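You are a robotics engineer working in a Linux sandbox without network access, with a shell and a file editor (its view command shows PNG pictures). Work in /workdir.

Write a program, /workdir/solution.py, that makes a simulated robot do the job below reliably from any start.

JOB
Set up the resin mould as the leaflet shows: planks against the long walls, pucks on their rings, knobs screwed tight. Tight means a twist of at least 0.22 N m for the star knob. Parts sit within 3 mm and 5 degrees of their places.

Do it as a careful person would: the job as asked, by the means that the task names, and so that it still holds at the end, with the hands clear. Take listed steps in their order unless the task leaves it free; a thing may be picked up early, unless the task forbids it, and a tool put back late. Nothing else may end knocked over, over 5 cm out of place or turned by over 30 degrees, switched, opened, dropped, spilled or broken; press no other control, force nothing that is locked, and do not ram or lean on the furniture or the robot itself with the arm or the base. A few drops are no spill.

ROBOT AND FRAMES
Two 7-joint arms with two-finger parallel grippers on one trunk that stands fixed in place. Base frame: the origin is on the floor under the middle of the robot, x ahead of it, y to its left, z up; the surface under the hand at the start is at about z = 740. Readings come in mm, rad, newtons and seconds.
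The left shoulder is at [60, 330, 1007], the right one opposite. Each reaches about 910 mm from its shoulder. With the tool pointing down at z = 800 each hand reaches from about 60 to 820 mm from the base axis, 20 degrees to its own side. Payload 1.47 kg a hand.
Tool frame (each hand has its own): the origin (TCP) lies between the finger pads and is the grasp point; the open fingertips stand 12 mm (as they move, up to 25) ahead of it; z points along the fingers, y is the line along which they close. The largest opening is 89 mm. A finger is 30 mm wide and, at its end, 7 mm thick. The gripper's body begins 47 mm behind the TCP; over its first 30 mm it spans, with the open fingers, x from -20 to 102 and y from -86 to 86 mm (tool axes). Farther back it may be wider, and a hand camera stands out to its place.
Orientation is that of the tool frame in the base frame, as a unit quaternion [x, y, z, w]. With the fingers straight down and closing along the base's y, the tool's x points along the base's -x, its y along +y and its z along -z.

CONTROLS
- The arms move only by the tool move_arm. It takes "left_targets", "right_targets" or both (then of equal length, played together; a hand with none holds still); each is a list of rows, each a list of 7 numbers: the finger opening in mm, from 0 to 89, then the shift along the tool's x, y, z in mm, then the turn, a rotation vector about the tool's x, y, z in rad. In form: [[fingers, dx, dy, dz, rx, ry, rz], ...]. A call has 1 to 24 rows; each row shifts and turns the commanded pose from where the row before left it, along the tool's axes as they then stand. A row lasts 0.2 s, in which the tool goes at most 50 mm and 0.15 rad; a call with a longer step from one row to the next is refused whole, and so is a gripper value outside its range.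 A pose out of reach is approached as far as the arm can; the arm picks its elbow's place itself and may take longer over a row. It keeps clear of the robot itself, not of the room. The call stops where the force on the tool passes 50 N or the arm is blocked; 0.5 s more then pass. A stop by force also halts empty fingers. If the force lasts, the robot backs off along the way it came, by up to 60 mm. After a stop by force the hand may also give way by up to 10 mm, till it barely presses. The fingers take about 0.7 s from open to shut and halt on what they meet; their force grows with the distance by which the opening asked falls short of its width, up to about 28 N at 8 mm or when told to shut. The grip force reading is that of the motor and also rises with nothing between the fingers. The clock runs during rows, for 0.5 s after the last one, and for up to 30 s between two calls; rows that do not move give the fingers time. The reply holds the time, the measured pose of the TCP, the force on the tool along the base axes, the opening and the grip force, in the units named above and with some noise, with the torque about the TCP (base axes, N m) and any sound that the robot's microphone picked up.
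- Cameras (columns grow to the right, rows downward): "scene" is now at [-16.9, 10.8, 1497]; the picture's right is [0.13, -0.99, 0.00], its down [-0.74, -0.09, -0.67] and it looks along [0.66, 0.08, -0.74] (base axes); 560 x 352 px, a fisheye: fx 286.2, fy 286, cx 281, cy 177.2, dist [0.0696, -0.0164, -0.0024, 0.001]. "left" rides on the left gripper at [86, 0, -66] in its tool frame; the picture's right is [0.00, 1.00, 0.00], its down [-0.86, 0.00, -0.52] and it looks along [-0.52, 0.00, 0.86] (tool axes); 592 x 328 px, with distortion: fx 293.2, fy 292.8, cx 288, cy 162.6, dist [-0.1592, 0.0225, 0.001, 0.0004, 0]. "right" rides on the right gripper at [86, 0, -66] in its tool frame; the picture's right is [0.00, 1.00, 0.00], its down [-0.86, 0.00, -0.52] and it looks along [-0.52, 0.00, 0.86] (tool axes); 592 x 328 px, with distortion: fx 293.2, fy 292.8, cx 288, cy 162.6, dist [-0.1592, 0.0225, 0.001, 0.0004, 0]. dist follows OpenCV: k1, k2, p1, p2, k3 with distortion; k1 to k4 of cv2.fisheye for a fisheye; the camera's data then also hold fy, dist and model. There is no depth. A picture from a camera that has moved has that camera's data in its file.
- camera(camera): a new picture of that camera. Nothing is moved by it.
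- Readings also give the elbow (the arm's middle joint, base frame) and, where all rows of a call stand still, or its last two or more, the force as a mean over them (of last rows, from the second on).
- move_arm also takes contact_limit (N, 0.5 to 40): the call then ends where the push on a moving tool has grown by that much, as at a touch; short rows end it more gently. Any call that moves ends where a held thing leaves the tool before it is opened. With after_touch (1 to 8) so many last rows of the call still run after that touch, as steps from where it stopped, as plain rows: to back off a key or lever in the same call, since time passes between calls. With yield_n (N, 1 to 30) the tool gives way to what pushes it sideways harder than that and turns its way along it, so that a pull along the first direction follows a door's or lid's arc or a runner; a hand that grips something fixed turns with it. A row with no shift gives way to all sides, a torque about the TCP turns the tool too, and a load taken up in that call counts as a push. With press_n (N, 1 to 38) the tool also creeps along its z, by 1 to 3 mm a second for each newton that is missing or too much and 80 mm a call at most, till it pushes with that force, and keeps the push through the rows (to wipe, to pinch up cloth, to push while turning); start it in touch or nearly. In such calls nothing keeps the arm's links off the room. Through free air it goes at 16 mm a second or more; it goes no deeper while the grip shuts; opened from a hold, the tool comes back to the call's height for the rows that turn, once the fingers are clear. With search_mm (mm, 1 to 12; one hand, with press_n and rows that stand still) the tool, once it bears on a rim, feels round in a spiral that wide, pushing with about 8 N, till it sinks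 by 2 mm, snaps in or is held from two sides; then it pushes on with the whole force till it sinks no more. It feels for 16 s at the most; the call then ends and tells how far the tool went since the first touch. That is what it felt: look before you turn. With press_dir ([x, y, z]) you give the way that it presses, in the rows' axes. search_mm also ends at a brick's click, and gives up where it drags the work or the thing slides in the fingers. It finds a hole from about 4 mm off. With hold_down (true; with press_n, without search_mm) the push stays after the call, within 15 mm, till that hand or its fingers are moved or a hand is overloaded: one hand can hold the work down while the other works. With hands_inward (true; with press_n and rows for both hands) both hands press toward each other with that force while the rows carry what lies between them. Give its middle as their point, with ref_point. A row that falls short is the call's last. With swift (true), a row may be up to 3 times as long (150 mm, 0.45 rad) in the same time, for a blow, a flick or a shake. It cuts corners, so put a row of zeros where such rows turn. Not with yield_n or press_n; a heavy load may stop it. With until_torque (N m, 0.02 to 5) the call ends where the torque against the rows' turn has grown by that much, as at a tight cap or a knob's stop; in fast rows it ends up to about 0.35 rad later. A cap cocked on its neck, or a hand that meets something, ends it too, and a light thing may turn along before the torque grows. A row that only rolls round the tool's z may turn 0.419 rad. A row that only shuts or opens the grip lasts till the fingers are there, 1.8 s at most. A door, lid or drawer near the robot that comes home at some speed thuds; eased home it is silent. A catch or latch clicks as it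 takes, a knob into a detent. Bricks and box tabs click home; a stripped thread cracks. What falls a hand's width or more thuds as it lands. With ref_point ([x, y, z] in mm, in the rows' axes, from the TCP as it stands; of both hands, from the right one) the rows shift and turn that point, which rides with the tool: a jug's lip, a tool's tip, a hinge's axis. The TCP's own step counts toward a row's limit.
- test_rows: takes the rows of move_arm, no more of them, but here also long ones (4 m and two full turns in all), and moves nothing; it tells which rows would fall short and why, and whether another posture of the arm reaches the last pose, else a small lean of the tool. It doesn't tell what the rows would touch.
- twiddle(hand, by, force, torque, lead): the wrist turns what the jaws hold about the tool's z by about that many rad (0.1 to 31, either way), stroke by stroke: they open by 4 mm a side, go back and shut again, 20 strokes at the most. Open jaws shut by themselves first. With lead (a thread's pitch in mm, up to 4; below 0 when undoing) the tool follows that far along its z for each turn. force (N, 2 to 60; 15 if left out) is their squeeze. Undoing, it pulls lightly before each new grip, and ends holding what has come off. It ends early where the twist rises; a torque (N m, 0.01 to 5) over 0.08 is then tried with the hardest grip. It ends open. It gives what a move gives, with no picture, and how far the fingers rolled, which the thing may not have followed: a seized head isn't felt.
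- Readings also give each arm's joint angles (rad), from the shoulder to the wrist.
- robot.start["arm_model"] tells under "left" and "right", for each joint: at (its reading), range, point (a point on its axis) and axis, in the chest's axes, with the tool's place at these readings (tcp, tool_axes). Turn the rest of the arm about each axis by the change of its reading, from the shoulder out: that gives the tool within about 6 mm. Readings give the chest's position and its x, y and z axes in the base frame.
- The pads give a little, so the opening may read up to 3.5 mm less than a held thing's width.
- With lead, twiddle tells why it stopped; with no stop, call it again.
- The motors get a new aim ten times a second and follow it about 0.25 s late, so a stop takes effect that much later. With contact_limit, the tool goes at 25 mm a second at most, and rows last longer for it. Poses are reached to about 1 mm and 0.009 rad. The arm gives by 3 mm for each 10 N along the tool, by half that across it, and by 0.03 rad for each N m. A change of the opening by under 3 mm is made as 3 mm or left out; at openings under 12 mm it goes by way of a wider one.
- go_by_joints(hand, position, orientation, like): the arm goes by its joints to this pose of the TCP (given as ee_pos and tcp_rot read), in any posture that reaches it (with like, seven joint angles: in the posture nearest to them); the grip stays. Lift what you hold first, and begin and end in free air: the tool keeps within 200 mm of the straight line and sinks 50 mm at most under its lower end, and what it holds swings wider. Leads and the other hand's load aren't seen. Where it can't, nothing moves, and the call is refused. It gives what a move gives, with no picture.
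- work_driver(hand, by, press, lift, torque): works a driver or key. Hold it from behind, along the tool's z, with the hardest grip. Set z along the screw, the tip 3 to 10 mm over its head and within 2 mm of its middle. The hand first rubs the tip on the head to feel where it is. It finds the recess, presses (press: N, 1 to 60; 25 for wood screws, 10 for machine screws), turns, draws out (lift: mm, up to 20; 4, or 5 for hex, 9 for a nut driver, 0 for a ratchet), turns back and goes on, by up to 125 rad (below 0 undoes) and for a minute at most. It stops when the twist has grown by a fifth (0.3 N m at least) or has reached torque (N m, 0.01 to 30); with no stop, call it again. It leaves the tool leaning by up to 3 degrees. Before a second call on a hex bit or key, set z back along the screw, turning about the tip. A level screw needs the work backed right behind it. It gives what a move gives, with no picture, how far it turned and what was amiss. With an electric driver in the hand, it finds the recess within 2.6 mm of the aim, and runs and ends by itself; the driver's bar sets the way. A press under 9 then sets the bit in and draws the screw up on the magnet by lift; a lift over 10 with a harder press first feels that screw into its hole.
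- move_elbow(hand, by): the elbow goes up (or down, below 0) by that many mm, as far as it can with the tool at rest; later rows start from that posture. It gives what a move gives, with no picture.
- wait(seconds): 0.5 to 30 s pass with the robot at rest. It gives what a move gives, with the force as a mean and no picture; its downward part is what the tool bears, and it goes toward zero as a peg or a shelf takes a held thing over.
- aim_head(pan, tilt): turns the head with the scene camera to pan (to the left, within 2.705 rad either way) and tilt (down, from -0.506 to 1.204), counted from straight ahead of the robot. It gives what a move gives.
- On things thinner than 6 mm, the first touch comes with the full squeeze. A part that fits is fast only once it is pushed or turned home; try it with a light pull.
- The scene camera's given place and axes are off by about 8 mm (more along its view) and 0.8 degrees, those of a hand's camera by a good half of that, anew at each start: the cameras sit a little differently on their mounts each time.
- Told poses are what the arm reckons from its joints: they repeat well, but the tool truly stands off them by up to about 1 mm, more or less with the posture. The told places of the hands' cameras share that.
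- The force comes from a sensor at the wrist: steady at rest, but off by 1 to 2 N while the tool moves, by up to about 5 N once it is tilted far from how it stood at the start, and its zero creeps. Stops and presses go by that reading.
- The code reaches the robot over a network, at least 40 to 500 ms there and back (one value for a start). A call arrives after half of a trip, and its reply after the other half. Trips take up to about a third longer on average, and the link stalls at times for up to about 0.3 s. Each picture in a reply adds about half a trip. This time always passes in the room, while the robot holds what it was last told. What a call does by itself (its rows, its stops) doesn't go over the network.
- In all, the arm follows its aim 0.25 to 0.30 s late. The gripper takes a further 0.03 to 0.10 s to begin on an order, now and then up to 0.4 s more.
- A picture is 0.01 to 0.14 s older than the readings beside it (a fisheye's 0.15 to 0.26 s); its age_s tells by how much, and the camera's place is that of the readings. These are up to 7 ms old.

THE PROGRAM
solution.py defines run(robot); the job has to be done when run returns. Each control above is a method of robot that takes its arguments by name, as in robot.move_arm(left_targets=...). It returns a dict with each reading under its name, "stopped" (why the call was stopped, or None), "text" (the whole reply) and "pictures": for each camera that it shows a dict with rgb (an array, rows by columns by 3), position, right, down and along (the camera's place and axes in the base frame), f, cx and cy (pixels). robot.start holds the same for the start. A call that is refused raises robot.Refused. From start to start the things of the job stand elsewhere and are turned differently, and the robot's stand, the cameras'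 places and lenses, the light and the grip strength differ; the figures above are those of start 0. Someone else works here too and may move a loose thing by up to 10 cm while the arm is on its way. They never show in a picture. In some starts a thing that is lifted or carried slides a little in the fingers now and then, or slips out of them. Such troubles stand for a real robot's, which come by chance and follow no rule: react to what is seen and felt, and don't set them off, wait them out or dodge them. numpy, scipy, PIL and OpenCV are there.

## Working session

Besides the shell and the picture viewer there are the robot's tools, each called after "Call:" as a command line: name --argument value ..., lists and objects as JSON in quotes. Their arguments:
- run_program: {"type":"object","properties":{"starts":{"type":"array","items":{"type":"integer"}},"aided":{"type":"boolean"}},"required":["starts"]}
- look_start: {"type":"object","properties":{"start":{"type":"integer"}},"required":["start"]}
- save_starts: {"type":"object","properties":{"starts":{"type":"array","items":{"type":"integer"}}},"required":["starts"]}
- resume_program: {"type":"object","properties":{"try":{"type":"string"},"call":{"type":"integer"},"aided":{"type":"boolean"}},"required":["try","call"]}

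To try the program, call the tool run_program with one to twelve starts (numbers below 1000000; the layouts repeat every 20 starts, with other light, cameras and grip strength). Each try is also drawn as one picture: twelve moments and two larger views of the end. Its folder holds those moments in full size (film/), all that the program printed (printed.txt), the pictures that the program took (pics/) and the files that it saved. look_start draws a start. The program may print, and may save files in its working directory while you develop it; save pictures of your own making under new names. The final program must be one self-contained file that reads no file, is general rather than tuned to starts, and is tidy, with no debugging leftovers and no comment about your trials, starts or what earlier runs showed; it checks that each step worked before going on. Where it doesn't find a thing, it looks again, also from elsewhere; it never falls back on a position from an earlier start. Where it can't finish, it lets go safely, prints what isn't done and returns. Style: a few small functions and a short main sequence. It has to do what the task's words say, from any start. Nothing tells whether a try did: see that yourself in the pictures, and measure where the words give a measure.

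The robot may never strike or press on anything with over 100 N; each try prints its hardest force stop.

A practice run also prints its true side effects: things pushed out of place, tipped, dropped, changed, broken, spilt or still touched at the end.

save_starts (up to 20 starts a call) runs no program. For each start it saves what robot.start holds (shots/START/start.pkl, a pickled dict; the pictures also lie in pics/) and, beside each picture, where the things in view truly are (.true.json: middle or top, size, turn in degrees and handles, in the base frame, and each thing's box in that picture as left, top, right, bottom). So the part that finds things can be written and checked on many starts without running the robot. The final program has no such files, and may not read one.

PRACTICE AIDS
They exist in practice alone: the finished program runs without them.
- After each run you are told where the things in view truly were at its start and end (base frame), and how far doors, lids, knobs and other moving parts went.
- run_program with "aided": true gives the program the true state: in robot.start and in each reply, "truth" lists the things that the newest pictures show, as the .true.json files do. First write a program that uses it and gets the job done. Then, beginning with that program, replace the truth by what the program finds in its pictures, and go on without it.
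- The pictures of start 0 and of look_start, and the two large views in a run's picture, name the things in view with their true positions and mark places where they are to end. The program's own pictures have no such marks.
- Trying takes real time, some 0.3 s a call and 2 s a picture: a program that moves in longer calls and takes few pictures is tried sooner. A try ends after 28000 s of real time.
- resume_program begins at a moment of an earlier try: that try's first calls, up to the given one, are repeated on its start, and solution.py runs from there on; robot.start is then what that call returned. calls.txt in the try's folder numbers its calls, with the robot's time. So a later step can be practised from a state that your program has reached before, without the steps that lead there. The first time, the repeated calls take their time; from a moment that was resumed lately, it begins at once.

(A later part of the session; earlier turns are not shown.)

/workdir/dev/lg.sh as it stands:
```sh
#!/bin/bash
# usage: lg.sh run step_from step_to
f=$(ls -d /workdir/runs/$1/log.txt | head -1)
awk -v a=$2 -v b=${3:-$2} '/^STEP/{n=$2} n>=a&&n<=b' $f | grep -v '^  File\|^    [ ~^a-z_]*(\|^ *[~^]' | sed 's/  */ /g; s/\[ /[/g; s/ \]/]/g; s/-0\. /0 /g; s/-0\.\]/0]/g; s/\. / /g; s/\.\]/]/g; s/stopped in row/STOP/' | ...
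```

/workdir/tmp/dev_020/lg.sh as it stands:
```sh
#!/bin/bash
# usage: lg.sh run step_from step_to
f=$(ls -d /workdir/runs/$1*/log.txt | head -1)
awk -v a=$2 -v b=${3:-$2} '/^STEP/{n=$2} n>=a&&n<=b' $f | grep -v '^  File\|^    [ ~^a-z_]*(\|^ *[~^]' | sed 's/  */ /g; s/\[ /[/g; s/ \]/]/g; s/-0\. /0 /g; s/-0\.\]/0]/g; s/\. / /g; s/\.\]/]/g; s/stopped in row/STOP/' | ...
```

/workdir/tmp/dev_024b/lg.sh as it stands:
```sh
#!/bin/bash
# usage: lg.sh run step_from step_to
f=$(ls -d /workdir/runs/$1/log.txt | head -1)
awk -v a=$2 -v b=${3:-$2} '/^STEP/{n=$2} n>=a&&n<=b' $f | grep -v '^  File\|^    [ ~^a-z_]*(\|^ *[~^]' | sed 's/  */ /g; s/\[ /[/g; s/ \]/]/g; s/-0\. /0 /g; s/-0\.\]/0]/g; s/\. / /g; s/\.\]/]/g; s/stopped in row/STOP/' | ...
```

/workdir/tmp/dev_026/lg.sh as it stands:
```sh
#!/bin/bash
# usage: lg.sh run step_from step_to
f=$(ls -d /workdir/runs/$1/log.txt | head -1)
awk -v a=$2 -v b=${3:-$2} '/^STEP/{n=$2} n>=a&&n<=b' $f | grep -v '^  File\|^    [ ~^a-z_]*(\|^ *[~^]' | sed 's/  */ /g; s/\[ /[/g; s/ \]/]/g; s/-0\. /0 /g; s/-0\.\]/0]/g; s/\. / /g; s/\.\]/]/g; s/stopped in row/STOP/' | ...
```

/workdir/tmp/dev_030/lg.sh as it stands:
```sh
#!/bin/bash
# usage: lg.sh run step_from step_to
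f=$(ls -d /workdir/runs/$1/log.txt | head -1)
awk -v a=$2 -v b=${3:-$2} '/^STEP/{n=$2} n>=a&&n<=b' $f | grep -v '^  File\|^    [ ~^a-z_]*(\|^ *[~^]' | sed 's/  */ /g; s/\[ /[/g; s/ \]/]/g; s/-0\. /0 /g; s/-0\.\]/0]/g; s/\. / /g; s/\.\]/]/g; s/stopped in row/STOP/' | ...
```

Call:
run_program --starts '[64,78,79,80,81,82,83,84,85,86,87,88]' --aided true

```text
start 64: the program ran to its end; ended at 1744 s after 899 calls; force stops 0; side effects: none; picture: runs/030_start64/film.png
truly, at the start (base frame, mm): long mould wall middle [592.0, 162.0, 761.0], turned -6.0 degrees; short mould wall middle [551.0, -379.0, 761.0], turned 5.0 degrees; clamp bar middle [550.0, -254.0, 747.0], turned -4.0 degrees; long mould wall middle [637.0, 201.0, 761.0], turned 1.0 degrees; short mould wall middle [501.0, -529.0, 761.0], turned -16.0 degrees; clamp bar middle [559.0, -326.0, 747.0], turned 1.0 degrees; pale oak plank middle [541.0, 276.0, 750.0], turned -4.0 degrees; dark oak plank middle [610.0, 410.0, 750.0], turned -16.0 degrees; bow tie middle [408.0, -444.0, 748.0], turned -141.0 degrees; pressure puck middle [412.0, 137.0, 748.0], turned -76.0 degrees; pressure puck middle [411.0, 81.0, 748.0], turned -79.0 degrees; pressure puck middle [392.0, 7.0, 748.0], turned 161.0 degrees; pressure puck middle [388.0, -45.0, 748.0], turned 14.0 degrees; star knob middle [389.0, -106.0, 750.0], turned -93.0 degrees; star knob middle [359.0, -177.0, 750.0], turned -79.0 degrees; star knob middle [381.0, -276.0, 750.0], turned -58.0 degrees
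truly, at the end (base frame, mm): long mould wall middle [513.0, -36.0, 773.0], turned -95.0 degrees; short mould wall middle [578.0, -168.0, 773.0], turned -5.0 degrees; clamp bar middle [584.0, -109.0, 802.0], turned -5.0 degrees; long mould wall middle [665.0, -50.0, 773.0], turned 85.0 degrees; short mould wall middle [602.0, 83.0, 773.0], turned 175.0 degrees; clamp bar middle [597.0, 26.0, 802.0], turned -6.0 degrees; pale oak plank middle [545.0, -39.0, 768.0], turned -95.0 degrees; dark oak plank middle [633.0, -47.0, 768.0], turned 85.0 degrees; bow tie middle [589.0, -43.0, 778.0], turned -95.0 degrees; pressure puck middle [532.0, -105.0, 786.0], turned -141.0 degrees; pressure puck middle [546.0, 30.0, 786.0], turned -33.0 degrees; pressure puck middle [645.0, 21.0, 786.0], turned -142.0 degrees; pressure puck middle [633.0, -114.0, 786.0], turned -16.0 degrees; star knob middle [687.0, -120.0, 819.0], turned -86.0 degrees; star knob middle [700.0, 16.0, 819.0], turned -60.0 degrees; star knob middle [491.0, 35.0, 819.0], turned -137.0 degrees
9 the fingers missed the puck
calls 899 time 1743.8

start 78: the program ran to its end; ended at 1477 s after 872 calls; force stops 0; side effects: none; picture: runs/030_start78/film.png
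truly, at the start (base frame, mm): long mould wall middle [492.0, 212.0, 761.0], turned -6.0 degrees; short mould wall middle [483.0, -336.0, 761.0], turned 16.0 degrees; clamp bar middle [499.0, -205.0, 747.0], turned -3.0 degrees; long mould wall middle [484.0, 253.0, 761.0], turned 0.0 degrees; short mould wall middle [534.0, -453.0, 761.0], turned -69.0 degrees; clamp bar middle [500.0, -279.0, 747.0], turned -1.0 degrees; pale oak plank middle [442.0, 351.0, 750.0], turned -3.0 degrees; dark oak plank middle [554.0, 458.0, 750.0], turned -15.0 degrees; bow tie middle [351.0, -423.0, 748.0], turned 69.0 degrees; pressure puck middle [291.0, 171.0, 748.0], turned -36.0 degrees; pressure puck middle [314.0, 115.0, 748.0], turned 76.0 degrees; pressure puck middle [307.0, 65.0, 748.0], turned -81.0 degrees; pressure puck middle [310.0, 6.0, 748.0], turned -75.0 degrees; star knob middle [314.0, -51.0, 750.0], turned -82.0 degrees; star knob middle [282.0, -126.0, 750.0], turned -75.0 degrees; star knob middle [314.0, -202.0, 750.0], turned -54.0 degrees
truly, at the end (base frame, mm): long mould wall middle [565.0, -2.0, 773.0], turned 84.0 degrees; short mould wall middle [503.0, 132.0, 773.0], turned -6.0 degrees; clamp bar middle [482.0, -60.0, 802.0], turned -6.0 degrees; long mould wall middle [413.0, 15.0, 773.0], turned -96.0 degrees; short mould wall middle [476.0, -119.0, 773.0], turned -6.0 degrees; clamp bar middle [497.0, 76.0, 802.0], turned -6.0 degrees; pale oak plank middle [445.0, 11.0, 768.0], turned -96.0 degrees; dark oak plank middle [533.0, 1.0, 768.0], turned 84.0 degrees; bow tie middle [489.0, 6.0, 778.0], turned 84.0 degrees; pressure puck middle [447.0, 80.0, 786.0], turned -110.0 degrees; pressure puck middle [531.0, -66.0, 786.0], turned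 6.0 degrees; pressure puck middle [546.0, 69.0, 786.0], turned -143.0 degrees; pressure puck middle [431.0, -56.0, 786.0], turned -139.0 degrees; star knob middle [601.0, 63.0, 819.0], turned -58.0 degrees; star knob middle [586.0, -72.0, 819.0], turned -25.0 degrees; star knob middle [392.0, 86.0, 819.0], turned -46.0 degrees
17 the fingers missed the star knob
calls 872 time 1476.7

start 79: the program ran to its end; ended at 1490 s after 862 calls; force stops 0; side effects: none; picture: runs/030_start79/film.png
truly, at the start (base frame, mm): long mould wall middle [592.0, 62.0, 761.0], turned -6.0 degrees; short mould wall middle [614.0, -497.0, 761.0], turned -6.0 degrees; clamp bar middle [570.0, -352.0, 747.0], turned -6.0 degrees; long mould wall middle [597.0, 112.0, 761.0], turned -6.0 degrees; short mould wall middle [430.0, -534.0, 761.0], turned -27.0 degrees; clamp bar middle [619.0, -435.0, 747.0], turned 179.0 degrees; pale oak plank middle [604.0, 179.0, 750.0], turned -6.0 degrees; dark oak plank middle [636.0, 288.0, 750.0], turned -10.0 degrees; bow tie middle [454.0, -431.0, 748.0], turned 179.0 degrees; pressure puck middle [409.0, 69.0, 748.0], turned -70.0 degrees; pressure puck middle [404.0, 2.0, 748.0], turned 153.0 degrees; pressure puck middle [385.0, -85.0, 748.0], turned 57.0 degrees; pressure puck middle [376.0, -142.0, 748.0], turned -107.0 degrees; star knob middle [421.0, -209.0, 750.0], turned -91.0 degrees; star knob middle [405.0, -269.0, 750.0], turned 111.0 degrees; star knob middle [369.0, -352.0, 750.0], turned -49.0 degrees
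truly, at the end (base frame, mm): long mould wall middle [667.0, -148.0, 773.0], turned 84.0 degrees; short mould wall middle [579.0, -266.0, 773.0], turned -6.0 degrees; clamp bar middle [585.0, -207.0, 802.0], turned -6.0 degrees; long mould wall middle [516.0, -133.0, 773.0], turned -96.0 degrees; short mould wall middle [605.0, -15.0, 773.0], turned -6.0 degrees; clamp bar middle [599.0, -72.0, 801.0], turned 174.0 degrees; pale oak plank middle [549.0, -135.0, 768.0], turned -96.0 degrees; dark oak plank middle [636.0, -144.0, 768.0], turned 84.0 degrees; bow tie middle [593.0, -139.0, 778.0], turned -95.0 degrees; pressure puck middle [634.0, -212.0, 786.0], turned -124.0 degrees; pressure puck middle [549.0, -68.0, 786.0], turned 103.0 degrees; pressure puck middle [534.0, -203.0, 786.0], turned -142.0 degrees; star knob middle [494.0, -62.0, 819.0], turned -180.0 degrees; star knob middle [703.0, -84.0, 819.0], turned 61.0 degrees; star knob middle [480.0, -197.0, 819.0], turned -166.0 degrees; star knob middle [689.0, -219.0, 819.0], turned -82.0 degrees
15 the star knob doesn't go in
calls 862 time 1489.8

start 80: the program ran to its end; ended at 1339 s after 782 calls; force stops 0; side effects: none; picture: runs/030_start80/film.png
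truly, at the start (base frame, mm): long mould wall middle [492.0, 212.0, 761.0], turned -6.0 degrees; short mould wall middle [484.0, -340.0, 761.0], turned -5.0 degrees; clamp bar middle [459.0, -201.0, 747.0], turned -6.0 degrees; long mould wall middle [457.0, 262.0, 761.0], turned 6.0 degrees; short mould wall middle [418.0, -451.0, 761.0], turned -101.0 degrees; clamp bar middle [452.0, -270.0, 747.0], turned -2.0 degrees; pale oak plank middle [605.0, 335.0, 750.0], turned 0.0 degrees; dark oak plank middle [440.0, 456.0, 750.0], turned -174.0 degrees; bow tie middle [563.0, -433.0, 748.0], turned 77.0 degrees; pressure puck middle [303.0, 200.0, 748.0], turned -90.0 degrees; pressure puck middle [295.0, 117.0, 748.0], turned 100.0 degrees; pressure puck middle [303.0, 64.0, 748.0], turned -99.0 degrees; pressure puck middle [296.0, 2.0, 748.0], turned -95.0 degrees; star knob middle [295.0, -64.0, 750.0], turned -96.0 degrees; star knob middle [276.0, -124.0, 750.0], turned -176.0 degrees; star knob middle [261.0, -195.0, 750.0], turned -56.0 degrees
truly, at the end (base frame, mm): long mould wall middle [414.0, 18.0, 773.0], turned -96.0 degrees; short mould wall middle [503.0, 135.0, 773.0], turned -6.0 degrees; clamp bar middle [497.0, 78.0, 802.0], turned -6.0 degrees; long mould wall middle [565.0, 2.0, 773.0], turned 84.0 degrees; short mould wall middle [476.0, -116.0, 773.0], turned -6.0 degrees; clamp bar middle [483.0, -57.0, 802.0], turned -6.0 degrees; pale oak plank middle [447.0, 15.0, 768.0], turned -96.0 degrees; dark oak plank middle [533.0, 6.0, 768.0], turned 84.0 degrees; bow tie middle [490.0, 10.0, 778.0], turned 84.0 degrees; pressure puck middle [448.0, 82.0, 786.0], turned -163.0 degrees; pressure puck middle [532.0, -63.0, 786.0],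 turned 28.0 degrees; pressure puck middle [547.0, 72.0, 786.0], turned -157.0 degrees; pressure puck middle [433.0, -52.0, 786.0], turned -151.0 degrees; star knob middle [601.0, 66.0, 819.0], turned -59.0 degrees; star knob middle [586.0, -69.0, 819.0], turned -165.0 degrees; star knob middle [392.0, 88.0, 819.0], turned -43.0 degrees
calls 782 time 1338.7

start 81: the program ran to its end; ended at 1792 s after 904 calls; force stops 0; side effects: none; picture: runs/030_start81/film.png
truly, at the start (base frame, mm): long mould wall middle [642.0, 162.0, 761.0], turned -6.0 degrees; short mould wall middle [571.0, -405.0, 761.0], turned 6.0 degrees; clamp bar middle [609.0, -251.0, 747.0], turned -6.0 degrees; long mould wall middle [726.0, 231.0, 761.0], turned -2.0 degrees; short mould wall middle [700.0, -432.0, 761.0], turned -82.0 degrees; clamp bar middle [631.0, -318.0, 747.0], turned -4.0 degrees; pale oak plank middle [644.0, 285.0, 750.0], turned 0.0 degrees; dark oak plank middle [640.0, 429.0, 750.0], turned -33.0 degrees; bow tie middle [549.0, -475.0, 748.0], turned 87.0 degrees; pressure puck middle [452.0, 121.0, 748.0], turned -105.0 degrees; pressure puck middle [440.0, 65.0, 748.0], turned -37.0 degrees; pressure puck middle [435.0, 1.0, 748.0], turned -88.0 degrees; pressure puck middle [461.0, -106.0, 748.0], turned -88.0 degrees; star knob middle [466.0, -163.0, 750.0], turned -90.0 degrees; star knob middle [404.0, -188.0, 750.0], turned -135.0 degrees; star knob middle [435.0, -272.0, 750.0], turned -133.0 degrees
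truly, at the end (base frame, mm): long mould wall middle [715.0, -50.0, 773.0], turned 84.0 degrees; short mould wall middle [627.0, -168.0, 773.0], turned -6.0 degrees; clamp bar middle [633.0, -109.0, 802.0], turned -6.0 degrees; long mould wall middle [563.0, -35.0, 773.0], turned -96.0 degrees; short mould wall middle [652.0, 83.0, 773.0], turned -6.0 degrees; clamp bar middle [647.0, 26.0, 802.0], turned -6.0 degrees; pale oak plank middle [596.0, -38.0, 768.0], turned -96.0 degrees; dark oak plank middle [683.0, -48.0, 768.0], turned 84.0 degrees; bow tie middle [641.0, -43.0, 778.0], turned 84.0 degrees; pressure puck middle [583.0, -105.0, 786.0], turned -134.0 degrees; pressure puck middle [682.0, -115.0, 786.0], turned -62.0 degrees; star knob middle [542.0, 36.0, 819.0], turned -86.0 degrees; star knob middle [528.0, -99.0, 819.0], turned -104.0 degrees; star knob middle [737.0, -121.0, 819.0], turned 158.0 degrees; star knob middle [751.0, 15.0, 819.0], turned -177.0 degrees
calls 904 time 1791.4

start 82: the program ran to its end; ended at 2405 s after 1126 calls; force stops 0; side effects: none; picture: runs/030_start82/film.png
truly, at the start (base frame, mm): long mould wall middle [692.0, 262.0, 761.0], turned -6.0 degrees; short mould wall middle [717.0, -283.0, 761.0], turned 7.0 degrees; clamp bar middle [715.0, -161.0, 747.0], turned 1.0 degrees; long mould wall middle [712.0, 331.0, 761.0], turned -4.0 degrees; short mould wall middle [690.0, -411.0, 761.0], turned -38.0 degrees; clamp bar middle [652.0, -236.0, 747.0], turned 0.0 degrees; pale oak plank middle [736.0, 408.0, 750.0], turned -6.0 degrees; dark oak plank middle [770.0, 534.0, 750.0], turned -10.0 degrees; bow tie middle [497.0, -296.0, 748.0], turned -90.0 degrees; pressure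 puck middle [504.0, 233.0, 748.0], turned -112.0 degrees; pressure puck middle [521.0, 172.0, 748.0], turned -92.0 degrees; pressure puck middle [508.0, 119.0, 748.0], turned -92.0 degrees; pressure puck middle [493.0, 66.0, 748.0], turned 159.0 degrees; star knob middle [517.0, -1.0, 750.0], turned -95.0 degrees; star knob middle [466.0, -85.0, 750.0], turned -76.0 degrees; star knob middle [514.0, -153.0, 750.0], turned -39.0 degrees
truly, at the end (base frame, mm): long mould wall middle [760.0, 51.0, 773.0], turned 84.0 degrees; short mould wall middle [697.0, 183.0, 773.0], turned -6.0 degrees; clamp bar middle [678.0, -9.0, 802.0], turned -6.0 degrees; long mould wall middle [608.0, 65.0, 773.0], turned -96.0 degrees; short mould wall middle [672.0, -67.0, 773.0], turned -6.0 degrees; clamp bar middle [692.0, 125.0, 802.0], turned 175.0 degrees; pale oak plank middle [642.0, 62.0, 768.0], turned -96.0 degrees; dark oak plank middle [728.0, 54.0, 768.0], turned 84.0 degrees; bow tie middle [685.0, 58.0, 778.0], turned -96.0 degrees; pressure puck middle [726.0, -14.0, 786.0], turned 4.0 degrees; pressure puck middle [629.0, -4.0, 786.0], turned 162.0 degrees; star knob middle [795.0, 115.0, 819.0], turned 163.0 degrees; star knob middle [586.0, 136.0, 820.0], turned 94.0 degrees; star knob middle [573.0, 1.0, 820.0], turned 155.0 degrees; star knob middle [782.0, -20.0, 819.0], turned -119.0 degrees
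5 the dark plank slipped out
5 the left hand was stopped on its way
5 the dark plank doesn't sit in its place
18 a star knob is out of reach
18 a star knob is out of reach
18 a star knob is out of reach
18 a star knob is out of reach
18 a star knob is out of reach
18 a star knob is out of reach
18 a star knob is out of reach
18 a star knob is out of reach
18 a star knob is out of reach
18 a star knob is out of reach
18 a star knob is out of reach
18 a star knob is out of reach
Stopped: a star knob is out of reach. Not done: tightening the star knobs.
calls 1126 time 2403.9

start 83: the program ran to its end; ended at 1749 s after 924 calls; force stops 0; side effects: none; picture: runs/030_start83/film.png
truly, at the start (base frame, mm): long mould wall middle [642.0, 212.0, 761.0], turned -6.0 degrees; short mould wall middle [592.0, -344.0, 761.0], turned 0.0 degrees; clamp bar middle [604.0, -208.0, 747.0], turned 0.0 degrees; long mould wall middle [674.0, 301.0, 761.0], turned 2.0 degrees; short mould wall middle [635.0, -380.0, 761.0], turned -6.0 degrees; clamp bar middle [672.0, -259.0, 747.0], turned 3.0 degrees; pale oak plank middle [773.0, 355.0, 750.0], turned 1.0 degrees; dark oak plank middle [697.0, 453.0, 750.0], turned -177.0 degrees; bow tie middle [643.0, -450.0, 748.0], turned 12.0 degrees; pressure puck middle [470.0, 177.0, 748.0], turned -92.0 degrees; pressure puck middle [470.0, 130.0, 748.0], turned -93.0 degrees; pressure puck middle [406.0, 91.0, 748.0], turned -33.0 degrees; pressure puck middle [433.0, 34.0, 748.0], turned -159.0 degrees; star knob middle [448.0, -27.0, 750.0], turned 117.0 degrees; star knob middle [464.0, -94.0, 750.0], turned -73.0 degrees; star knob middle [433.0, -209.0, 750.0], turned -32.0 degrees
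truly, at the end (base frame, mm): long mould wall middle [713.0, -2.0, 773.0], turned 84.0 degrees; short mould wall middle [624.0, -119.0, 773.0], turned -6.0 degrees; clamp bar middle [644.0, 73.0, 802.0], turned 173.0 degrees; long mould wall middle [561.0, 14.0, 773.0], turned -96.0 degrees; short mould wall middle [651.0, 131.0, 773.0], turned -6.0 degrees; clamp bar middle [631.0, -61.0, 801.0], turned -6.0 degrees; pale oak plank middle [594.0, 11.0, 768.0], turned -96.0 degrees; dark oak plank middle [681.0, 2.0, 768.0], turned 84.0 degrees; bow tie middle [638.0, 6.0, 778.0], turned 84.0 degrees; pressure puck middle [680.0, -67.0, 786.0], turned -93.0 degrees; pressure puck middle [580.0, -56.0, 786.0], turned -144.0 degrees; star knob middle [525.0, -51.0, 819.0], turned 114.0 degrees; star knob middle [540.0, 84.0, 819.0], turned -86.0 degrees; star knob middle [749.0, 62.0, 819.0], turned -57.0 degrees; star knob middle [734.0, -73.0, 819.0], turned -124.0 degrees
5 the dark plank slipped out
9 the fingers missed the puck
14 the star knob doesn't go in
calls 924 time 1748.9

start 84: the program ran to its end; ended at 1575 s after 799 calls; force stops 0; side effects: none; picture: runs/030_start84/film.png
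truly, at the start (base frame, mm): long mould wall middle [592.0, 162.0, 761.0], turned -6.0 degrees; short mould wall middle [551.0, -379.0, 761.0], turned 5.0 degrees; clamp bar middle [550.0, -254.0, 747.0], turned -4.0 degrees; long mould wall middle [637.0, 201.0, 761.0], turned 1.0 degrees; short mould wall middle [501.0, -529.0, 761.0], turned -16.0 degrees; clamp bar middle [559.0, -326.0, 747.0], turned 1.0 degrees; pale oak plank middle [541.0, 276.0, 750.0], turned -4.0 degrees; dark oak plank middle [610.0, 410.0, 750.0], turned -16.0 degrees; bow tie middle [408.0, -444.0, 748.0], turned -141.0 degrees; pressure puck middle [412.0, 137.0, 748.0], turned -76.0 degrees; pressure puck middle [411.0, 81.0, 748.0], turned -79.0 degrees; pressure puck middle [392.0, 7.0, 748.0], turned 161.0 degrees; pressure puck middle [388.0, -45.0, 748.0], turned 14.0 degrees; star knob middle [389.0, -106.0, 750.0], turned -93.0 degrees; star knob middle [359.0, -177.0, 750.0], turned -79.0 degrees; star knob middle [381.0, -276.0, 750.0], turned -58.0 degrees
truly, at the end (base frame, mm): long mould wall middle [513.0, -37.0, 773.0], turned -96.0 degrees; short mould wall middle [577.0, -170.0, 773.0], turned -6.0 degrees; clamp bar middle [583.0, -111.0, 802.0], turned -6.0 degrees; long mould wall middle [665.0, -52.0, 773.0], turned 84.0 degrees; short mould wall middle [602.0, 81.0, 773.0], turned 174.0 degrees; clamp bar middle [597.0, 24.0, 802.0], turned -6.0 degrees; pale oak plank middle [545.0, -40.0, 768.0], turned -96.0 degrees; dark oak plank middle [633.0, -49.0, 768.0], turned 84.0 degrees; bow tie middle [590.0, -45.0, 778.0], turned -96.0 degrees; pressure puck middle [532.0, -106.0, 786.0], turned -136.0 degrees; pressure puck middle [546.0, 28.0,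 786.0], turned -37.0 degrees; pressure puck middle [645.0, 18.0, 786.0], turned -155.0 degrees; pressure puck middle [632.0, -116.0, 786.0], turned -42.0 degrees; star knob middle [687.0, -123.0, 819.0], turned -88.0 degrees; star knob middle [700.0, 13.0, 819.0], turned -58.0 degrees; star knob middle [491.0, 34.0, 819.0], turned -145.0 degrees
calls 799 time 1574.1

start 85: the program ran to its end; ended at 1317 s after 764 calls; force stops 0; side effects: none; picture: runs/030_start85/film.png
truly, at the start (base frame, mm): long mould wall middle [545.0, 115.0, 761.0], turned 2.0 degrees; short mould wall middle [585.0, -474.0, 761.0], turned -8.0 degrees; clamp bar middle [525.0, -310.0, 747.0], turned 0.0 degrees; long mould wall middle [528.0, 162.0, 761.0], turned -1.0 degrees; short mould wall middle [577.0, -554.0, 761.0], turned 145.0 degrees; clamp bar middle [493.0, -366.0, 747.0], turned -2.0 degrees; pale oak plank middle [489.0, 227.0, 750.0], turned -5.0 degrees; dark oak plank middle [558.0, 380.0, 750.0], turned -14.0 degrees; bow tie middle [350.0, -474.0, 748.0], turned 165.0 degrees; pressure puck middle [351.0, 103.0, 748.0], turned -103.0 degrees; pressure puck middle [337.0, 39.0, 748.0], turned 18.0 degrees; pressure puck middle [369.0, -53.0, 748.0], turned 62.0 degrees; pressure puck middle [315.0, -121.0, 748.0], turned 34.0 degrees; star knob middle [373.0, -170.0, 750.0], turned -87.0 degrees; star knob middle [331.0, -233.0, 750.0], turned 99.0 degrees; star knob middle [352.0, -293.0, 750.0], turned -72.0 degrees
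truly, at the end (base frame, mm): long mould wall middle [616.0, -102.0, 773.0], turned 84.0 degrees; short mould wall middle [527.0, -220.0, 773.0], turned -6.0 degrees; clamp bar middle [533.0, -162.0, 802.0], turned -6.0 degrees; long mould wall middle [464.0, -87.0, 773.0], turned -96.0 degrees; short mould wall middle [552.0, 31.0, 773.0], turned 174.0 degrees; clamp bar middle [547.0, -26.0, 802.0], turned -6.0 degrees; pale oak plank middle [496.0, -91.0, 768.0], turned -96.0 degrees; dark oak plank middle [584.0, -100.0, 768.0], turned 84.0 degrees; bow tie middle [540.0, -95.0, 778.0], turned -96.0 degrees; pressure puck middle [583.0, -167.0, 786.0], turned -165.0 degrees; pressure puck middle [496.0, -22.0, 786.0], turned 89.0 degrees; pressure puck middle [483.0, -157.0, 786.0], turned 93.0 degrees; star knob middle [637.0, -173.0, 819.0], turned -80.0 degrees; star knob middle [442.0, -17.0, 819.0], turned 134.0 degrees; star knob middle [651.0, -37.0, 819.0], turned 119.0 degrees; star knob middle [428.0, -152.0, 819.0], turned 14.0 degrees
calls 764 time 1316.4

start 86: the program ran to its end; ended at 1403 s after 805 calls; force stops 0; side effects: none; picture: runs/030_start86/film.png
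truly, at the start (base frame, mm): long mould wall middle [523.0, 71.0, 761.0], turned -1.0 degrees; short mould wall middle [479.0, -512.0, 761.0], turned -1.0 degrees; clamp bar middle [464.0, -346.0, 747.0], turned 1.0 degrees; long mould wall middle [485.0, 139.0, 761.0], turned 2.0 degrees; short mould wall middle [408.0, -607.0, 761.0], turned -63.0 degrees; clamp bar middle [470.0, -409.0, 747.0], turned -4.0 degrees; pale oak plank middle [464.0, 195.0, 750.0], turned 2.0 degrees; dark oak plank middle [514.0, 309.0, 750.0], turned -13.0 degrees; bow tie middle [526.0, -621.0, 748.0], turned 110.0 degrees; pressure puck middle [296.0, 57.0, 748.0], turned -94.0 degrees; pressure puck middle [307.0, -35.0, 748.0], turned -91.0 degrees; pressure puck middle [317.0, -124.0, 748.0], turned -126.0 degrees; pressure puck middle [321.0, -237.0, 748.0], turned -84.0 degrees; star knob middle [261.0, -251.0, 750.0], turned -11.0 degrees; star knob middle [289.0, -326.0, 750.0], turned -151.0 degrees; star knob middle [275.0, -390.0, 750.0], turned -18.0 degrees
truly, at the end (base frame, mm): long mould wall middle [414.0, -136.0, 773.0], turned -96.0 degrees; short mould wall middle [478.0, -269.0, 773.0], turned -6.0 degrees; clamp bar middle [484.0, -210.0, 802.0], turned -6.0 degrees; long mould wall middle [566.0, -151.0, 773.0], turned 84.0 degrees; short mould wall middle [503.0, -18.0, 773.0], turned -6.0 degrees; clamp bar middle [498.0, -75.0, 802.0], turned -6.0 degrees; pale oak plank middle [447.0, -139.0, 768.0], turned -96.0 degrees; dark oak plank middle [534.0, -148.0, 768.0], turned 84.0 degrees; bow tie middle [490.0, -143.0, 778.0], turned 85.0 degrees; pressure puck middle [547.0, -80.0, 786.0], turned -161.0 degrees; pressure puck middle [533.0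, -215.0, 786.0], turned -147.0 degrees; pressure puck middle [447.0, -70.0, 786.0], turned -61.0 degrees; pressure puck middle [434.0, -206.0, 786.0], turned -73.0 degrees; star knob middle [602.0, -86.0, 819.0], turned 42.0 degrees; star knob middle [393.0, -65.0, 819.0], turned -106.0 degrees; star knob middle [379.0, -200.0, 819.0], turned 76.0 degrees
calls 805 time 1402.7

start 87: the program ran to its end; ended at 1516 s after 778 calls; force stops 0; side effects: none; picture: runs/030_start87/film.png
truly, at the start (base frame, mm): long mould wall middle [492.0, 62.0, 761.0], turned -6.0 degrees; short mould wall middle [508.0, -473.0, 761.0], turned -13.0 degrees; clamp bar middle [444.0, -358.0, 747.0], turned 2.0 degrees; long mould wall middle [523.0, 122.0, 761.0], turned -4.0 degrees; short mould wall middle [447.0, -587.0, 761.0], turned 76.0 degrees; clamp bar middle [501.0, -404.0, 747.0], turned 0.0 degrees; pale oak plank middle [488.0, 185.0, 750.0], turned -1.0 degrees; dark oak plank middle [575.0, 325.0, 750.0], turned -168.0 degrees; bow tie middle [296.0, -496.0, 748.0], turned 52.0 degrees; pressure puck middle [314.0, 47.0, 748.0], turned -119.0 degrees; pressure puck middle [319.0, -89.0, 748.0], turned -102.0 degrees; pressure puck middle [318.0, -35.0, 748.0], turned 69.0 degrees; pressure puck middle [284.0, -140.0, 748.0], turned -115.0 degrees; star knob middle [277.0, -219.0, 750.0], turned -125.0 degrees; star knob middle [293.0, -286.0, 750.0], turned -76.0 degrees; star knob middle [281.0, -349.0, 750.0], turned -56.0 degrees
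truly, at the end (base frame, mm): long mould wall middle [566.0, -153.0, 773.0], turned 84.0 degrees; short mould wall middle [503.0, -20.0, 773.0], turned -6.0 degrees; clamp bar middle [484.0, -212.0, 802.0], turned -6.0 degrees; long mould wall middle [415.0, -138.0, 773.0], turned -96.0 degrees; short mould wall middle [478.0, -271.0, 773.0], turned 174.0 degrees; clamp bar middle [497.0, -77.0, 802.0], turned -6.0 degrees; pale oak plank middle [447.0, -142.0, 768.0], turned -96.0 degrees; dark oak plank middle [534.0, -150.0, 768.0], turned 84.0 degrees; bow tie middle [491.0, -146.0, 778.0], turned 85.0 degrees; pressure puck middle [533.0, -217.0, 786.0], turned 175.0 degrees; pressure puck middle [446.0, -73.0, 786.0], turned -59.0 degrees; pressure puck middle [546.0, -83.0, 786.0], turned 118.0 degrees; pressure puck middle [433.0, -208.0, 786.0], turned -54.0 degrees; star knob middle [602.0, -88.0, 819.0], turned 4.0 degrees; star knob middle [393.0, -67.0, 819.0], turned -45.0 degrees; star knob middle [379.0, -203.0, 819.0], turned -65.0 degrees
calls 778 time 1515.3

start 88: the program ran to its end; ended at 1475 s after 788 calls; force stops 0; side effects: none; picture: runs/030_start88/film.png
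truly, at the start (base frame, mm): long mould wall middle [592.0, 162.0, 761.0], turned -6.0 degrees; short mould wall middle [644.0, -381.0, 761.0], turned 3.0 degrees; clamp bar middle [542.0, -249.0, 747.0], turned 1.0 degrees; long mould wall middle [597.0, 212.0, 761.0], turned -6.0 degrees; short mould wall middle [569.0, -491.0, 761.0], turned 89.0 degrees; clamp bar middle [609.0, -321.0, 747.0], turned -8.0 degrees; pale oak plank middle [640.0, 286.0, 750.0], turned -2.0 degrees; dark oak plank middle [612.0, 414.0, 750.0], turned 160.0 degrees; bow tie middle [452.0, -427.0, 748.0], turned 89.0 degrees; pressure puck middle [417.0, 163.0, 748.0], turned -80.0 degrees; pressure puck middle [396.0, 82.0, 748.0], turned -79.0 degrees; pressure puck middle [409.0, 20.0, 748.0], turned -111.0 degrees; pressure puck middle [415.0, -77.0, 748.0], turned -101.0 degrees; star knob middle [350.0, -88.0, 750.0], turned 82.0 degrees; star knob middle [416.0, -131.0, 750.0], turned -112.0 degrees; star knob middle [377.0, -217.0, 750.0], turned -35.0 degrees
truly, at the end (base frame, mm): long mould wall middle [514.0, -36.0, 773.0], turned -96.0 degrees; short mould wall middle [603.0, 82.0, 773.0], turned -6.0 degrees; clamp bar middle [583.0, -110.0, 802.0], turned -6.0 degrees; long mould wall middle [666.0, -51.0, 773.0], turned 84.0 degrees; short mould wall middle [577.0, -169.0, 773.0], turned 174.0 degrees; clamp bar middle [598.0, 24.0, 802.0], turned -6.0 degrees; pale oak plank middle [546.0, -38.0, 768.0], turned -96.0 degrees; dark oak plank middle [634.0, -47.0, 768.0], turned 84.0 degrees; bow tie middle [590.0, -43.0, 778.0], turned 84.0 degrees; pressure puck middle [532.0, -106.0, 786.0], turned -140.0 degrees; pressure puck middle [647.0, 19.0,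 786.0], turned -78.0 degrees; pressure puck middle [546.0, 29.0, 786.0], turned -46.0 degrees; star knob middle [492.0, 35.0, 819.0], turned 94.0 degrees; star knob middle [687.0, -122.0, 819.0], turned -81.0 degrees; star knob middle [478.0, -100.0, 819.0], turned -46.0 degrees; star knob middle [701.0, 13.0, 819.0], turned -2.0 degrees
calls 788 time 1474.9
```

```bash
cd /workdir; dev/rep.sh 030 | uniq | cut -c1-250 | grep -v "out of reach" | head -70; python3 dev/ev.py 030
```

```text
== 030_start64
 |1 |2 |3 (-0.1 -0.0 2.0 s0.76) |4 |5 |6 |7 |8 |9
   T:the fingers missed the puck <recover> {pressure puck [394,45,748] 23 tilt 0} |10 (0.7 0.1 0.2 s0.62) |11 |12 |13 |14 (-0.0 0.1 0.1 s0.64) |15 |16 |17 <right_wall> <right_wall> |18 tight@15 |19 tight@161 |20 tight@8 |21 tight@181
== 030_start78
 |1 |2 |3 |4 |5 |6 |7 |8 |9 |10 |11 (0.9 0.1 0.2 s0.63) |12 |13 |14 |15 (0.5 0.1 -0.1 s0.55) |16 |17
   T:the fingers missed the star knob <recover> {star knob [277,-385,750] 157 tilt 0} <right_wall> <right_wall> |18 tight@153 |19 tight@160 |20 tight@27 |21 tight@15
== 030_start79
 |1 |2 |3 (0.5 0.1 2.4 s0.76) |4 |5 relay |6 |7 |8 |9 |10 (0.3 0.0 0.2 s0.59) |11 |12 |13 |14 |15
   T:the star knob doesn't go in <recover> <put_aside> |16 |17 <right_wall> <right_wall> |18 tight@176 |19 tight@158 |20 |21 tight@182 |22 tight@42
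== 030_start80
 |1 |2 |3 (0.2 -0.0 2.1 s0.91) |4 |5 |6 |7 |8 |9 |10 |11 |12 |13 |14 |15 |16 |17 <right_wall> <right_wall> |18 tight@154 |19 tight@180 |20 tight@178 |21 tight@182
== 030_start81
 |1 |2 |3 |4 |5 |6 |7 |8 (0.1 0.2 0.2 s0.64) |9 |10 |11 |12 |13 |14 (1.3 -1.0 0.1 s0.44) |15 |16 |17 <right_wall> <right_wall> |18 tight@32 |19 tight@16 |20 tight@181 |21 tight@179
== 030_start82
 |1 relay |2 |3 relay |4 |5 relay
   T:the dark plank slipped out <recover> <put_aside> {dark oak plank [769,530,750] -9 tilt 0} relay
   T:the left hand was stopped on its way <recover> {dark oak plank [710,514,750] -15 tilt 0} <search> (0.2 2.0 -0.1 s0.14) (-0.4 2.4 -0.1 s0.18) (-1.2 0.5 -0.0 s0.26)
   T:the dark plank doesn't sit in its place <recover> {long mould wall [611,64,774] -96 tilt 14} {dark oak plank [709,53,768] 84 tilt 0} (0.8 -0.6 -0.1 s0.64) |6 |7 relay |8 |9 |10 |11 |12 relay |13 |14 (0.7 0.2 0.1 s0.51) |15 (-0.5 -0.2 0.1 s0.52) 
== 030_start83
 |1 (-1.7 -0.2 2.5 s0.99) |2 |3 |4 (1.0 0.0 2.5 s0.64) |5
   T:the dark plank slipped out <recover> {dark oak plank [699,462,750] 174 tilt 0} <search> |6 |7 |8 |9
   T:the fingers missed the puck <recover> {pressure puck [489,73,748] -158 tilt 0} |10 |11 |12 |13 |14
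   T:the star knob doesn't go in <recover> <put_aside> (-0.1 -0.0 0.1 s0.52) |15 (-0.4 -0.7 0.1 s0.53) |16 |17 <right_wall> <right_wall> |18 tight@87 |19 |20 tight@181 |21 tight@221 |22 tight@1
== 030_start84
 |1 |2 |3 |4 |5 |6 |7 |8 |9 |10 (0.4 0.3 0.2 s0.63) |11 |12 |13 |14 |15 |16 |17 <right_wall> <right_wall> |18 tight@13 |19 tight@163 |20 tight@180 |21 tight@175
== 030_start85
 |1 |2 |3 (0.3 0.0 2.4 s0.90) |4 |5 |6 |7 |8 |9 |10 |11 (0.4 -0.1 0.2 s0.59) |12 |13 |14 |15 |16 |17 <right_wall> <right_wall> |18 tight@157 |19 tight@155 |20 tight@182 |21 tight@180
== 030_start86
 |1 |2 |3 (-0.2 -0.0 2.0 s0.87) |4 |5 |6 |7 |8 |9 |10 |11 |12 |13 |14 |15 |16 |17 <right_wall> <right_wall> |18 tight@154 |19 tight@162 |20 tight@6 |21 tight@179
== 030_start87
 |1 |2 |3 (-0.2 0.0 2.2 s0.86) |4 |5 |6 |7 |8 |9 |10 |11 |12 |13 |14 |15 (0.1 -0.2 -0.1 s0.64) |16 |17 <right_wall> <right_wall> |18 tight@169 |19 tight@156 |20 tight@240 |21 tight@180
== 030_start88
 |1 |2 |3 (-0.1 -0.0 1.8 s0.88) |4 |5 |6 |7 |8 |9 |10 |11 |12 |13 |14 (0.7 -0.2 0.1 s0.48) |15 |16 |17 <right_wall> <right_wall> |18 tight@16 |19 tight@155 |20 tight@181 |21 tight@180
030_start64 n=16 base 589,-43,-5.3 clamp(0,-68):[0.9,1.4,0.0] clamp(0,68):[1.3,1.0,0.0]
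030_start78 n=16 base 489,7,-6.3 clamp(0,68):[0.3,1.7,0.0]
030_start79 n=16 base 592,-140,-5.9 bow(0,0):[1.2,1.6,0.0]
030_start80 n=16 base 489,10,-6.1 pale(-44,0):[1.3,0.9,0.0]
030_start81 n=16 base 639,-42,-5.8 bow(0,0):[1.7,-0.5,0.0]
030_start82 n=16 base 684,58,-5.6 pale(-44,0):[1.7,-0.2,0.0] press(-50,-68):[1.2,0.9,-0.5]
030_start83 n=16 base 637,6,-6.1 clamp(0,-68):[1.0,1.0,-1.0]
030_start84 n=16 base 589,-44,-5.7 
030_start85 n=16 base 540,-95,-5.7 
030_start86 n=15 base 490,-143,-5.7 
030_start87 n=15 base 490,-146,-5.7 press(-50,68):[-1.5,-0.3,-0.5]
030_start88 n=16 base 590,-44,-5.9 
```

```bash
cd /workdir; grep -n "STEP\|TROUBLE\|^DO" runs/030_start82/log.txt | head -50 | cut -c1-160; dev/lg.sh 030_start82 18 19 | cut -c1-200 | head -40
```

```text
39:STEP 1 long wall [76.  0.] call 49 base [690.3  57.7  -5.9]
83:STEP 2 long wall [-76.   0.] call 94 base [690.9  56.2  -6.1]
116:STEP 3 short wall [  0. 126.] call 126 base [691.3  55.5  -6. ]
166:STEP 4 short wall [   0. -126.] call 172 base [691.2  55.4  -6. ]
196:STEP 5 dark plank [44.  0.] call 202 base [690.6  56.6  -5.8]
209:TROUBLE the dark plank slipped out
210:DO recover
213:DO put_aside
222:STEP 5 dark plank [44.  0.] call 227 base [690.2  57.   -6.2]
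234:TROUBLE the left hand was stopped on its way
235:DO recover
241:DO search
246:STEP 5 dark plank [44.  0.] call 253 base [690.1  57.   -6.2]
290:TROUBLE the dark plank doesn't sit in its place
291:DO recover
298:STEP 5 dark plank [44.  0.] call 302 base [690.4  56.8  -6.2]
338:STEP 6 pale plank [-44.   0.] call 342 base [690.6  56.1  -6. ]
373:STEP 7 bow tie [0. 0.] call 376 base [691.3  56.4  -5.9]
418:STEP 8 puck [50. 68.] call 420 base [690.6  56.1  -5.9]
444:STEP 9 puck [ 50. -68.] call 445 base [690.8  55.7  -5.9]
469:STEP 10 puck [-50.  68.] call 468 base [690.7  55.9  -6. ]
494:STEP 11 puck [-50. -68.] call 492 base [690.4  55.7  -6.1]
520:STEP 12 clamp bar [ 0. 68.] call 516 base [690.7  55.5  -6. ]
565:STEP 13 clamp bar [  0. -68.] call 562 base [690.6  55.8  -6. ]
595:STEP 14 star knob [105.  68.] call 591 base [690.   57.1  -5.9]
790:STEP 15 star knob [105. -68.] call 751 base [688.7  56.8  -5.8]
990:STEP 16 star knob [-105.   68.] call 913 base [683.8  57.8  -5.5]
1076:STEP 17 star knob [-105.  -68.] call 976 base [684.4  58.6  -5.7]
1151:DO right_wall
1156:DO right_wall
1160:STEP 18 tighten [105.   68.  -19.8] call 1050 base [683.8  57.4  -5.7]
1187:STEP 19 tighten [105.  -68.    7.2] call 1076 base [684.   58.   -5.7]
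1188:TROUBLE a star knob is out of reach
1189:DO recover
1196:STEP 20 tighten [105.  -68.    7.2] call 1082 base [683.5  59.2  -5.9]
1197:TROUBLE a star knob is out of reach
1198:DO recover
1202:STEP 21 tighten [105.  -68.    7.2] call 1086 base [683.3  59.5  -5.9]
1203:TROUBLE a star knob is out of reach
1204:DO recover
1208:STEP 22 tighten [105.  -68.    7.2] call 1090 base [683.2  59.6  -5.9]
1209:TROUBLE a star knob is out of reach
1210:DO recover
1214:STEP 23 tighten [105.  -68.    7.2] call 1094 base [683.2  59.6  -5.9]
1215:TROUBLE a star knob is out of reach
1216:DO recover
1220:STEP 24 tighten [105.  -68.    7.2] call 1098 base [683.2  59.6  -5.9]
1221:TROUBLE a star knob is out of reach
1222:DO recover
1226:STEP 25 tighten [105.  -68.    7.2] call 1102 base [683.2  59.6  -5.9]
STEP 18 tighten [105 68 -19.8] call 1050 base [683.8 57.4 -5.7]
 1051 l 13 [93.5 72.2 145.8 -19.8 -30 0] err [0.5 0 -0.8 -0.1 0.2 0.3] F [-0.6 -0.3 -0.4] T [5 -10 3] w 46.1 
 base 129 [0.1 0.6 0] 0.83 0.83 True
 1054 l 9 [93.5 72.2 103.8 -19.8 -30 0] err [-0.3 -0.9 -0.3 0.1 -0.4 -0.2] F [-1 -0.5 -0.3] T [7 -15 5] w 46.1 
 1055 l 1 [93.5 72.2 103.8 -19.8 -30 0] err [0.8 -0.1 0.5 -0.1 0.2 0.3] F [-0.3 -0.1 -0.2] T [2 -7 1] w 46.1 
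 1056 l 3 [95.6 60.1 103.8 40.2 -30 0] err [-1 -0.7 -0.8 -0.1 0.2 -0.2] F [-0.8 -0.3 -0.4] T [6 -13 -3] w 46.1 
 1057 l 1 [94.6 59.4 103 40.1 -29.8 -0.2] err [0.4 0.5 1 0 -0.2 0.1] F [-0.8 -0.2 -0.3] T [4 -12 -4] w 32.0 
 1059 l 45 [100.8 80.1 103.6 -69.9 -29.9 -0.2] err [-0.3 0 -0.2 0.1 0.2 0.2] F [-0.7 2.6 -0.4] T [10 -35 9] w 32.0 
 1060 l 1 [100.5 80 103.4 -69.8 -29.7 0] err [-1.3 -1.5 0.1 -0.1 -0.1 -0.3] F [-0.7 -0.4 -0.5] T [3 -10 4] w 46.4 
turned 110 of 110 False
 1061 l 3 [92.9 70.1 103.8 -9.6 -30 0] err [0.8 2.4 -0.5 -0.3 0 0.3] F [-0.9 -0.3 -0.4] T [4 -16 3] w 46.4 
 1062 l 1 [93.7 72.4 103.3 -10 -30 0.3] err [-0.3 -2.5 0.3 0 0.1 -0.1] F [-0.6 -3 -0.3] T [6 -10 1] w 32.0 
 1063 l 25 [100.9 79 103.4 -70.1 -29.9 0.1] err [-2.1 -0.5 0 11.1 -0.1 -0.1] F [-0.5 -0.9 -0.2] T [0 -10 -3] w 32.0 STOP 21 (left h 
 1064 l 1 [99 78.6 103.4 -60.2 -30 0.1] err [-0.1 -0.1 0 0.4 0.1 -0.1] F [-1.4 0.7 -0.5] T [1 -11 14] w 32.0 
 1065 l 1 [99.1 78.6 103.4 -61 -29.9 0] err [0.1 0 0 0 0 0] F [-2.5 2.5 -0.3] T [-1 -5 25] w 32.0 
 1066 l 1 [99.4 78.7 103.4 -62.2 -29.9 -0.1] err [-0.1 -0.1 0 0.2 0 0] F [-2 2.5 -0.6] T [-4 -8 25] w 32.0 
 1067 l 1 [99.5 78.7 103.4 -63.2 -29.9 0] err [0 0 0 0 0 -0.1] F [-2.3 2.4 -0.5] T [-2 -9 26] w 32.0 
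 1068 l 1 [99.7 78.8 103.4 -64.4 -29.9 -0.2] err [0.1 -0.1 0 0.1 -0.1 0] F [-2.5 1.9 -0.5] T [-9 -18 28] w 32.0 
 1069 l 1 [100 78.9 103.4 -65.5 -29.9 -0.1] err [0.3 0 0.1 -0.1 0.1 0] F [-3.3 3.4 -0.2] T [-15 -17 28] w 32.0 
 1070 l 1 [100.5 79 103.5 -66.8 -29.9 -0.1] err [0.1 -0.1 0 0.1 0 0] F [-2.6 3 -0.2] T [-4 -16 32] w 32.0 
 1071 l 1 [100.8 79 103.5 -67.9 -29.9 -0.1] err [0 -0.1 0 0 0.1 0.1] F [-3.1 3.1 -0.3] T [6 -14 26] w 32.0 
 1072 l 1 [101 79 103.5 -69.1 -29.8 0] err [-0.1 -0.3 0.1 0 0 0] F [-3.3 3.3 -0.3] T [8 -17 29] w 32.0 
 1073 l 1 [101.1 78.9 103.6 -70.3 -29.8 0] err [0 -0.1 0.1 0.1 -0.1 0] F [-3.5 3.5 -0.7] T [-9 -18 32] w 32.0 
 1074 l 1 [101.3 78.9 103.7 -71.4 -29.8 0] err [0 -0.1 0 0.1 0 0.1] F [-0.1 2.6 -0.5] T [-2 -9 40] w 32.0 
 1075 l 1 [101.2 78.8 103.7 -71.3 -29.8 0.2] err [-0.5 -1.3 0.1 -0.8 -0.1 -0.1] F [-0.6 -0.4 -0.2] T [5 -8 5] w 46.4 
turned 61 of 60 True
 1076 l 3 [101 79.6 145.8 -71 -30 0] err [0.4 -0.3 -0.3 0 0.1 0] F [-0.6 -0.6 -0.6] T [4 -10 4] w 46.4 
STEP 19 tighten [105 -68 7.2] call 1076 base [684 58 -5.7]
TROUBLE a star knob is out of reach
DO recover
 1077 l 1 [101.4 79.3 145.5 -71 -29.9 0] err [0 0.9 0 0 0 0] F [-0.7 -0.5 -0.7] T [3 -11 5] w 46.4 
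 1078 r 1 [-284.6 -609.5 260 -29.3 -0.1 0.1] err [-0.1 0 -0.1 0 0 0] F [-0.5 0.7 -0.6] T [-10 -3 -1] w 52.0 
 1079 l 16 [-388.3 425.5 260 40.7 0 0] err [0.3 0.5 -1.1 -0.2 0.2 -0.3] F [-1 -0.2 -0.4] T [5 -15 -1] w 46.4 
TRUE star knob [573.0, 1.0, 820.0] 155.0 tilt 0 rel [-105 -68 80]
TRUE star knob [782.0, -20.0, 819.0] -119.0 tilt 0 rel [105 -68 79]
 base 130 [-0.7 1.2 -0.2] 0.88 0.88 True
```

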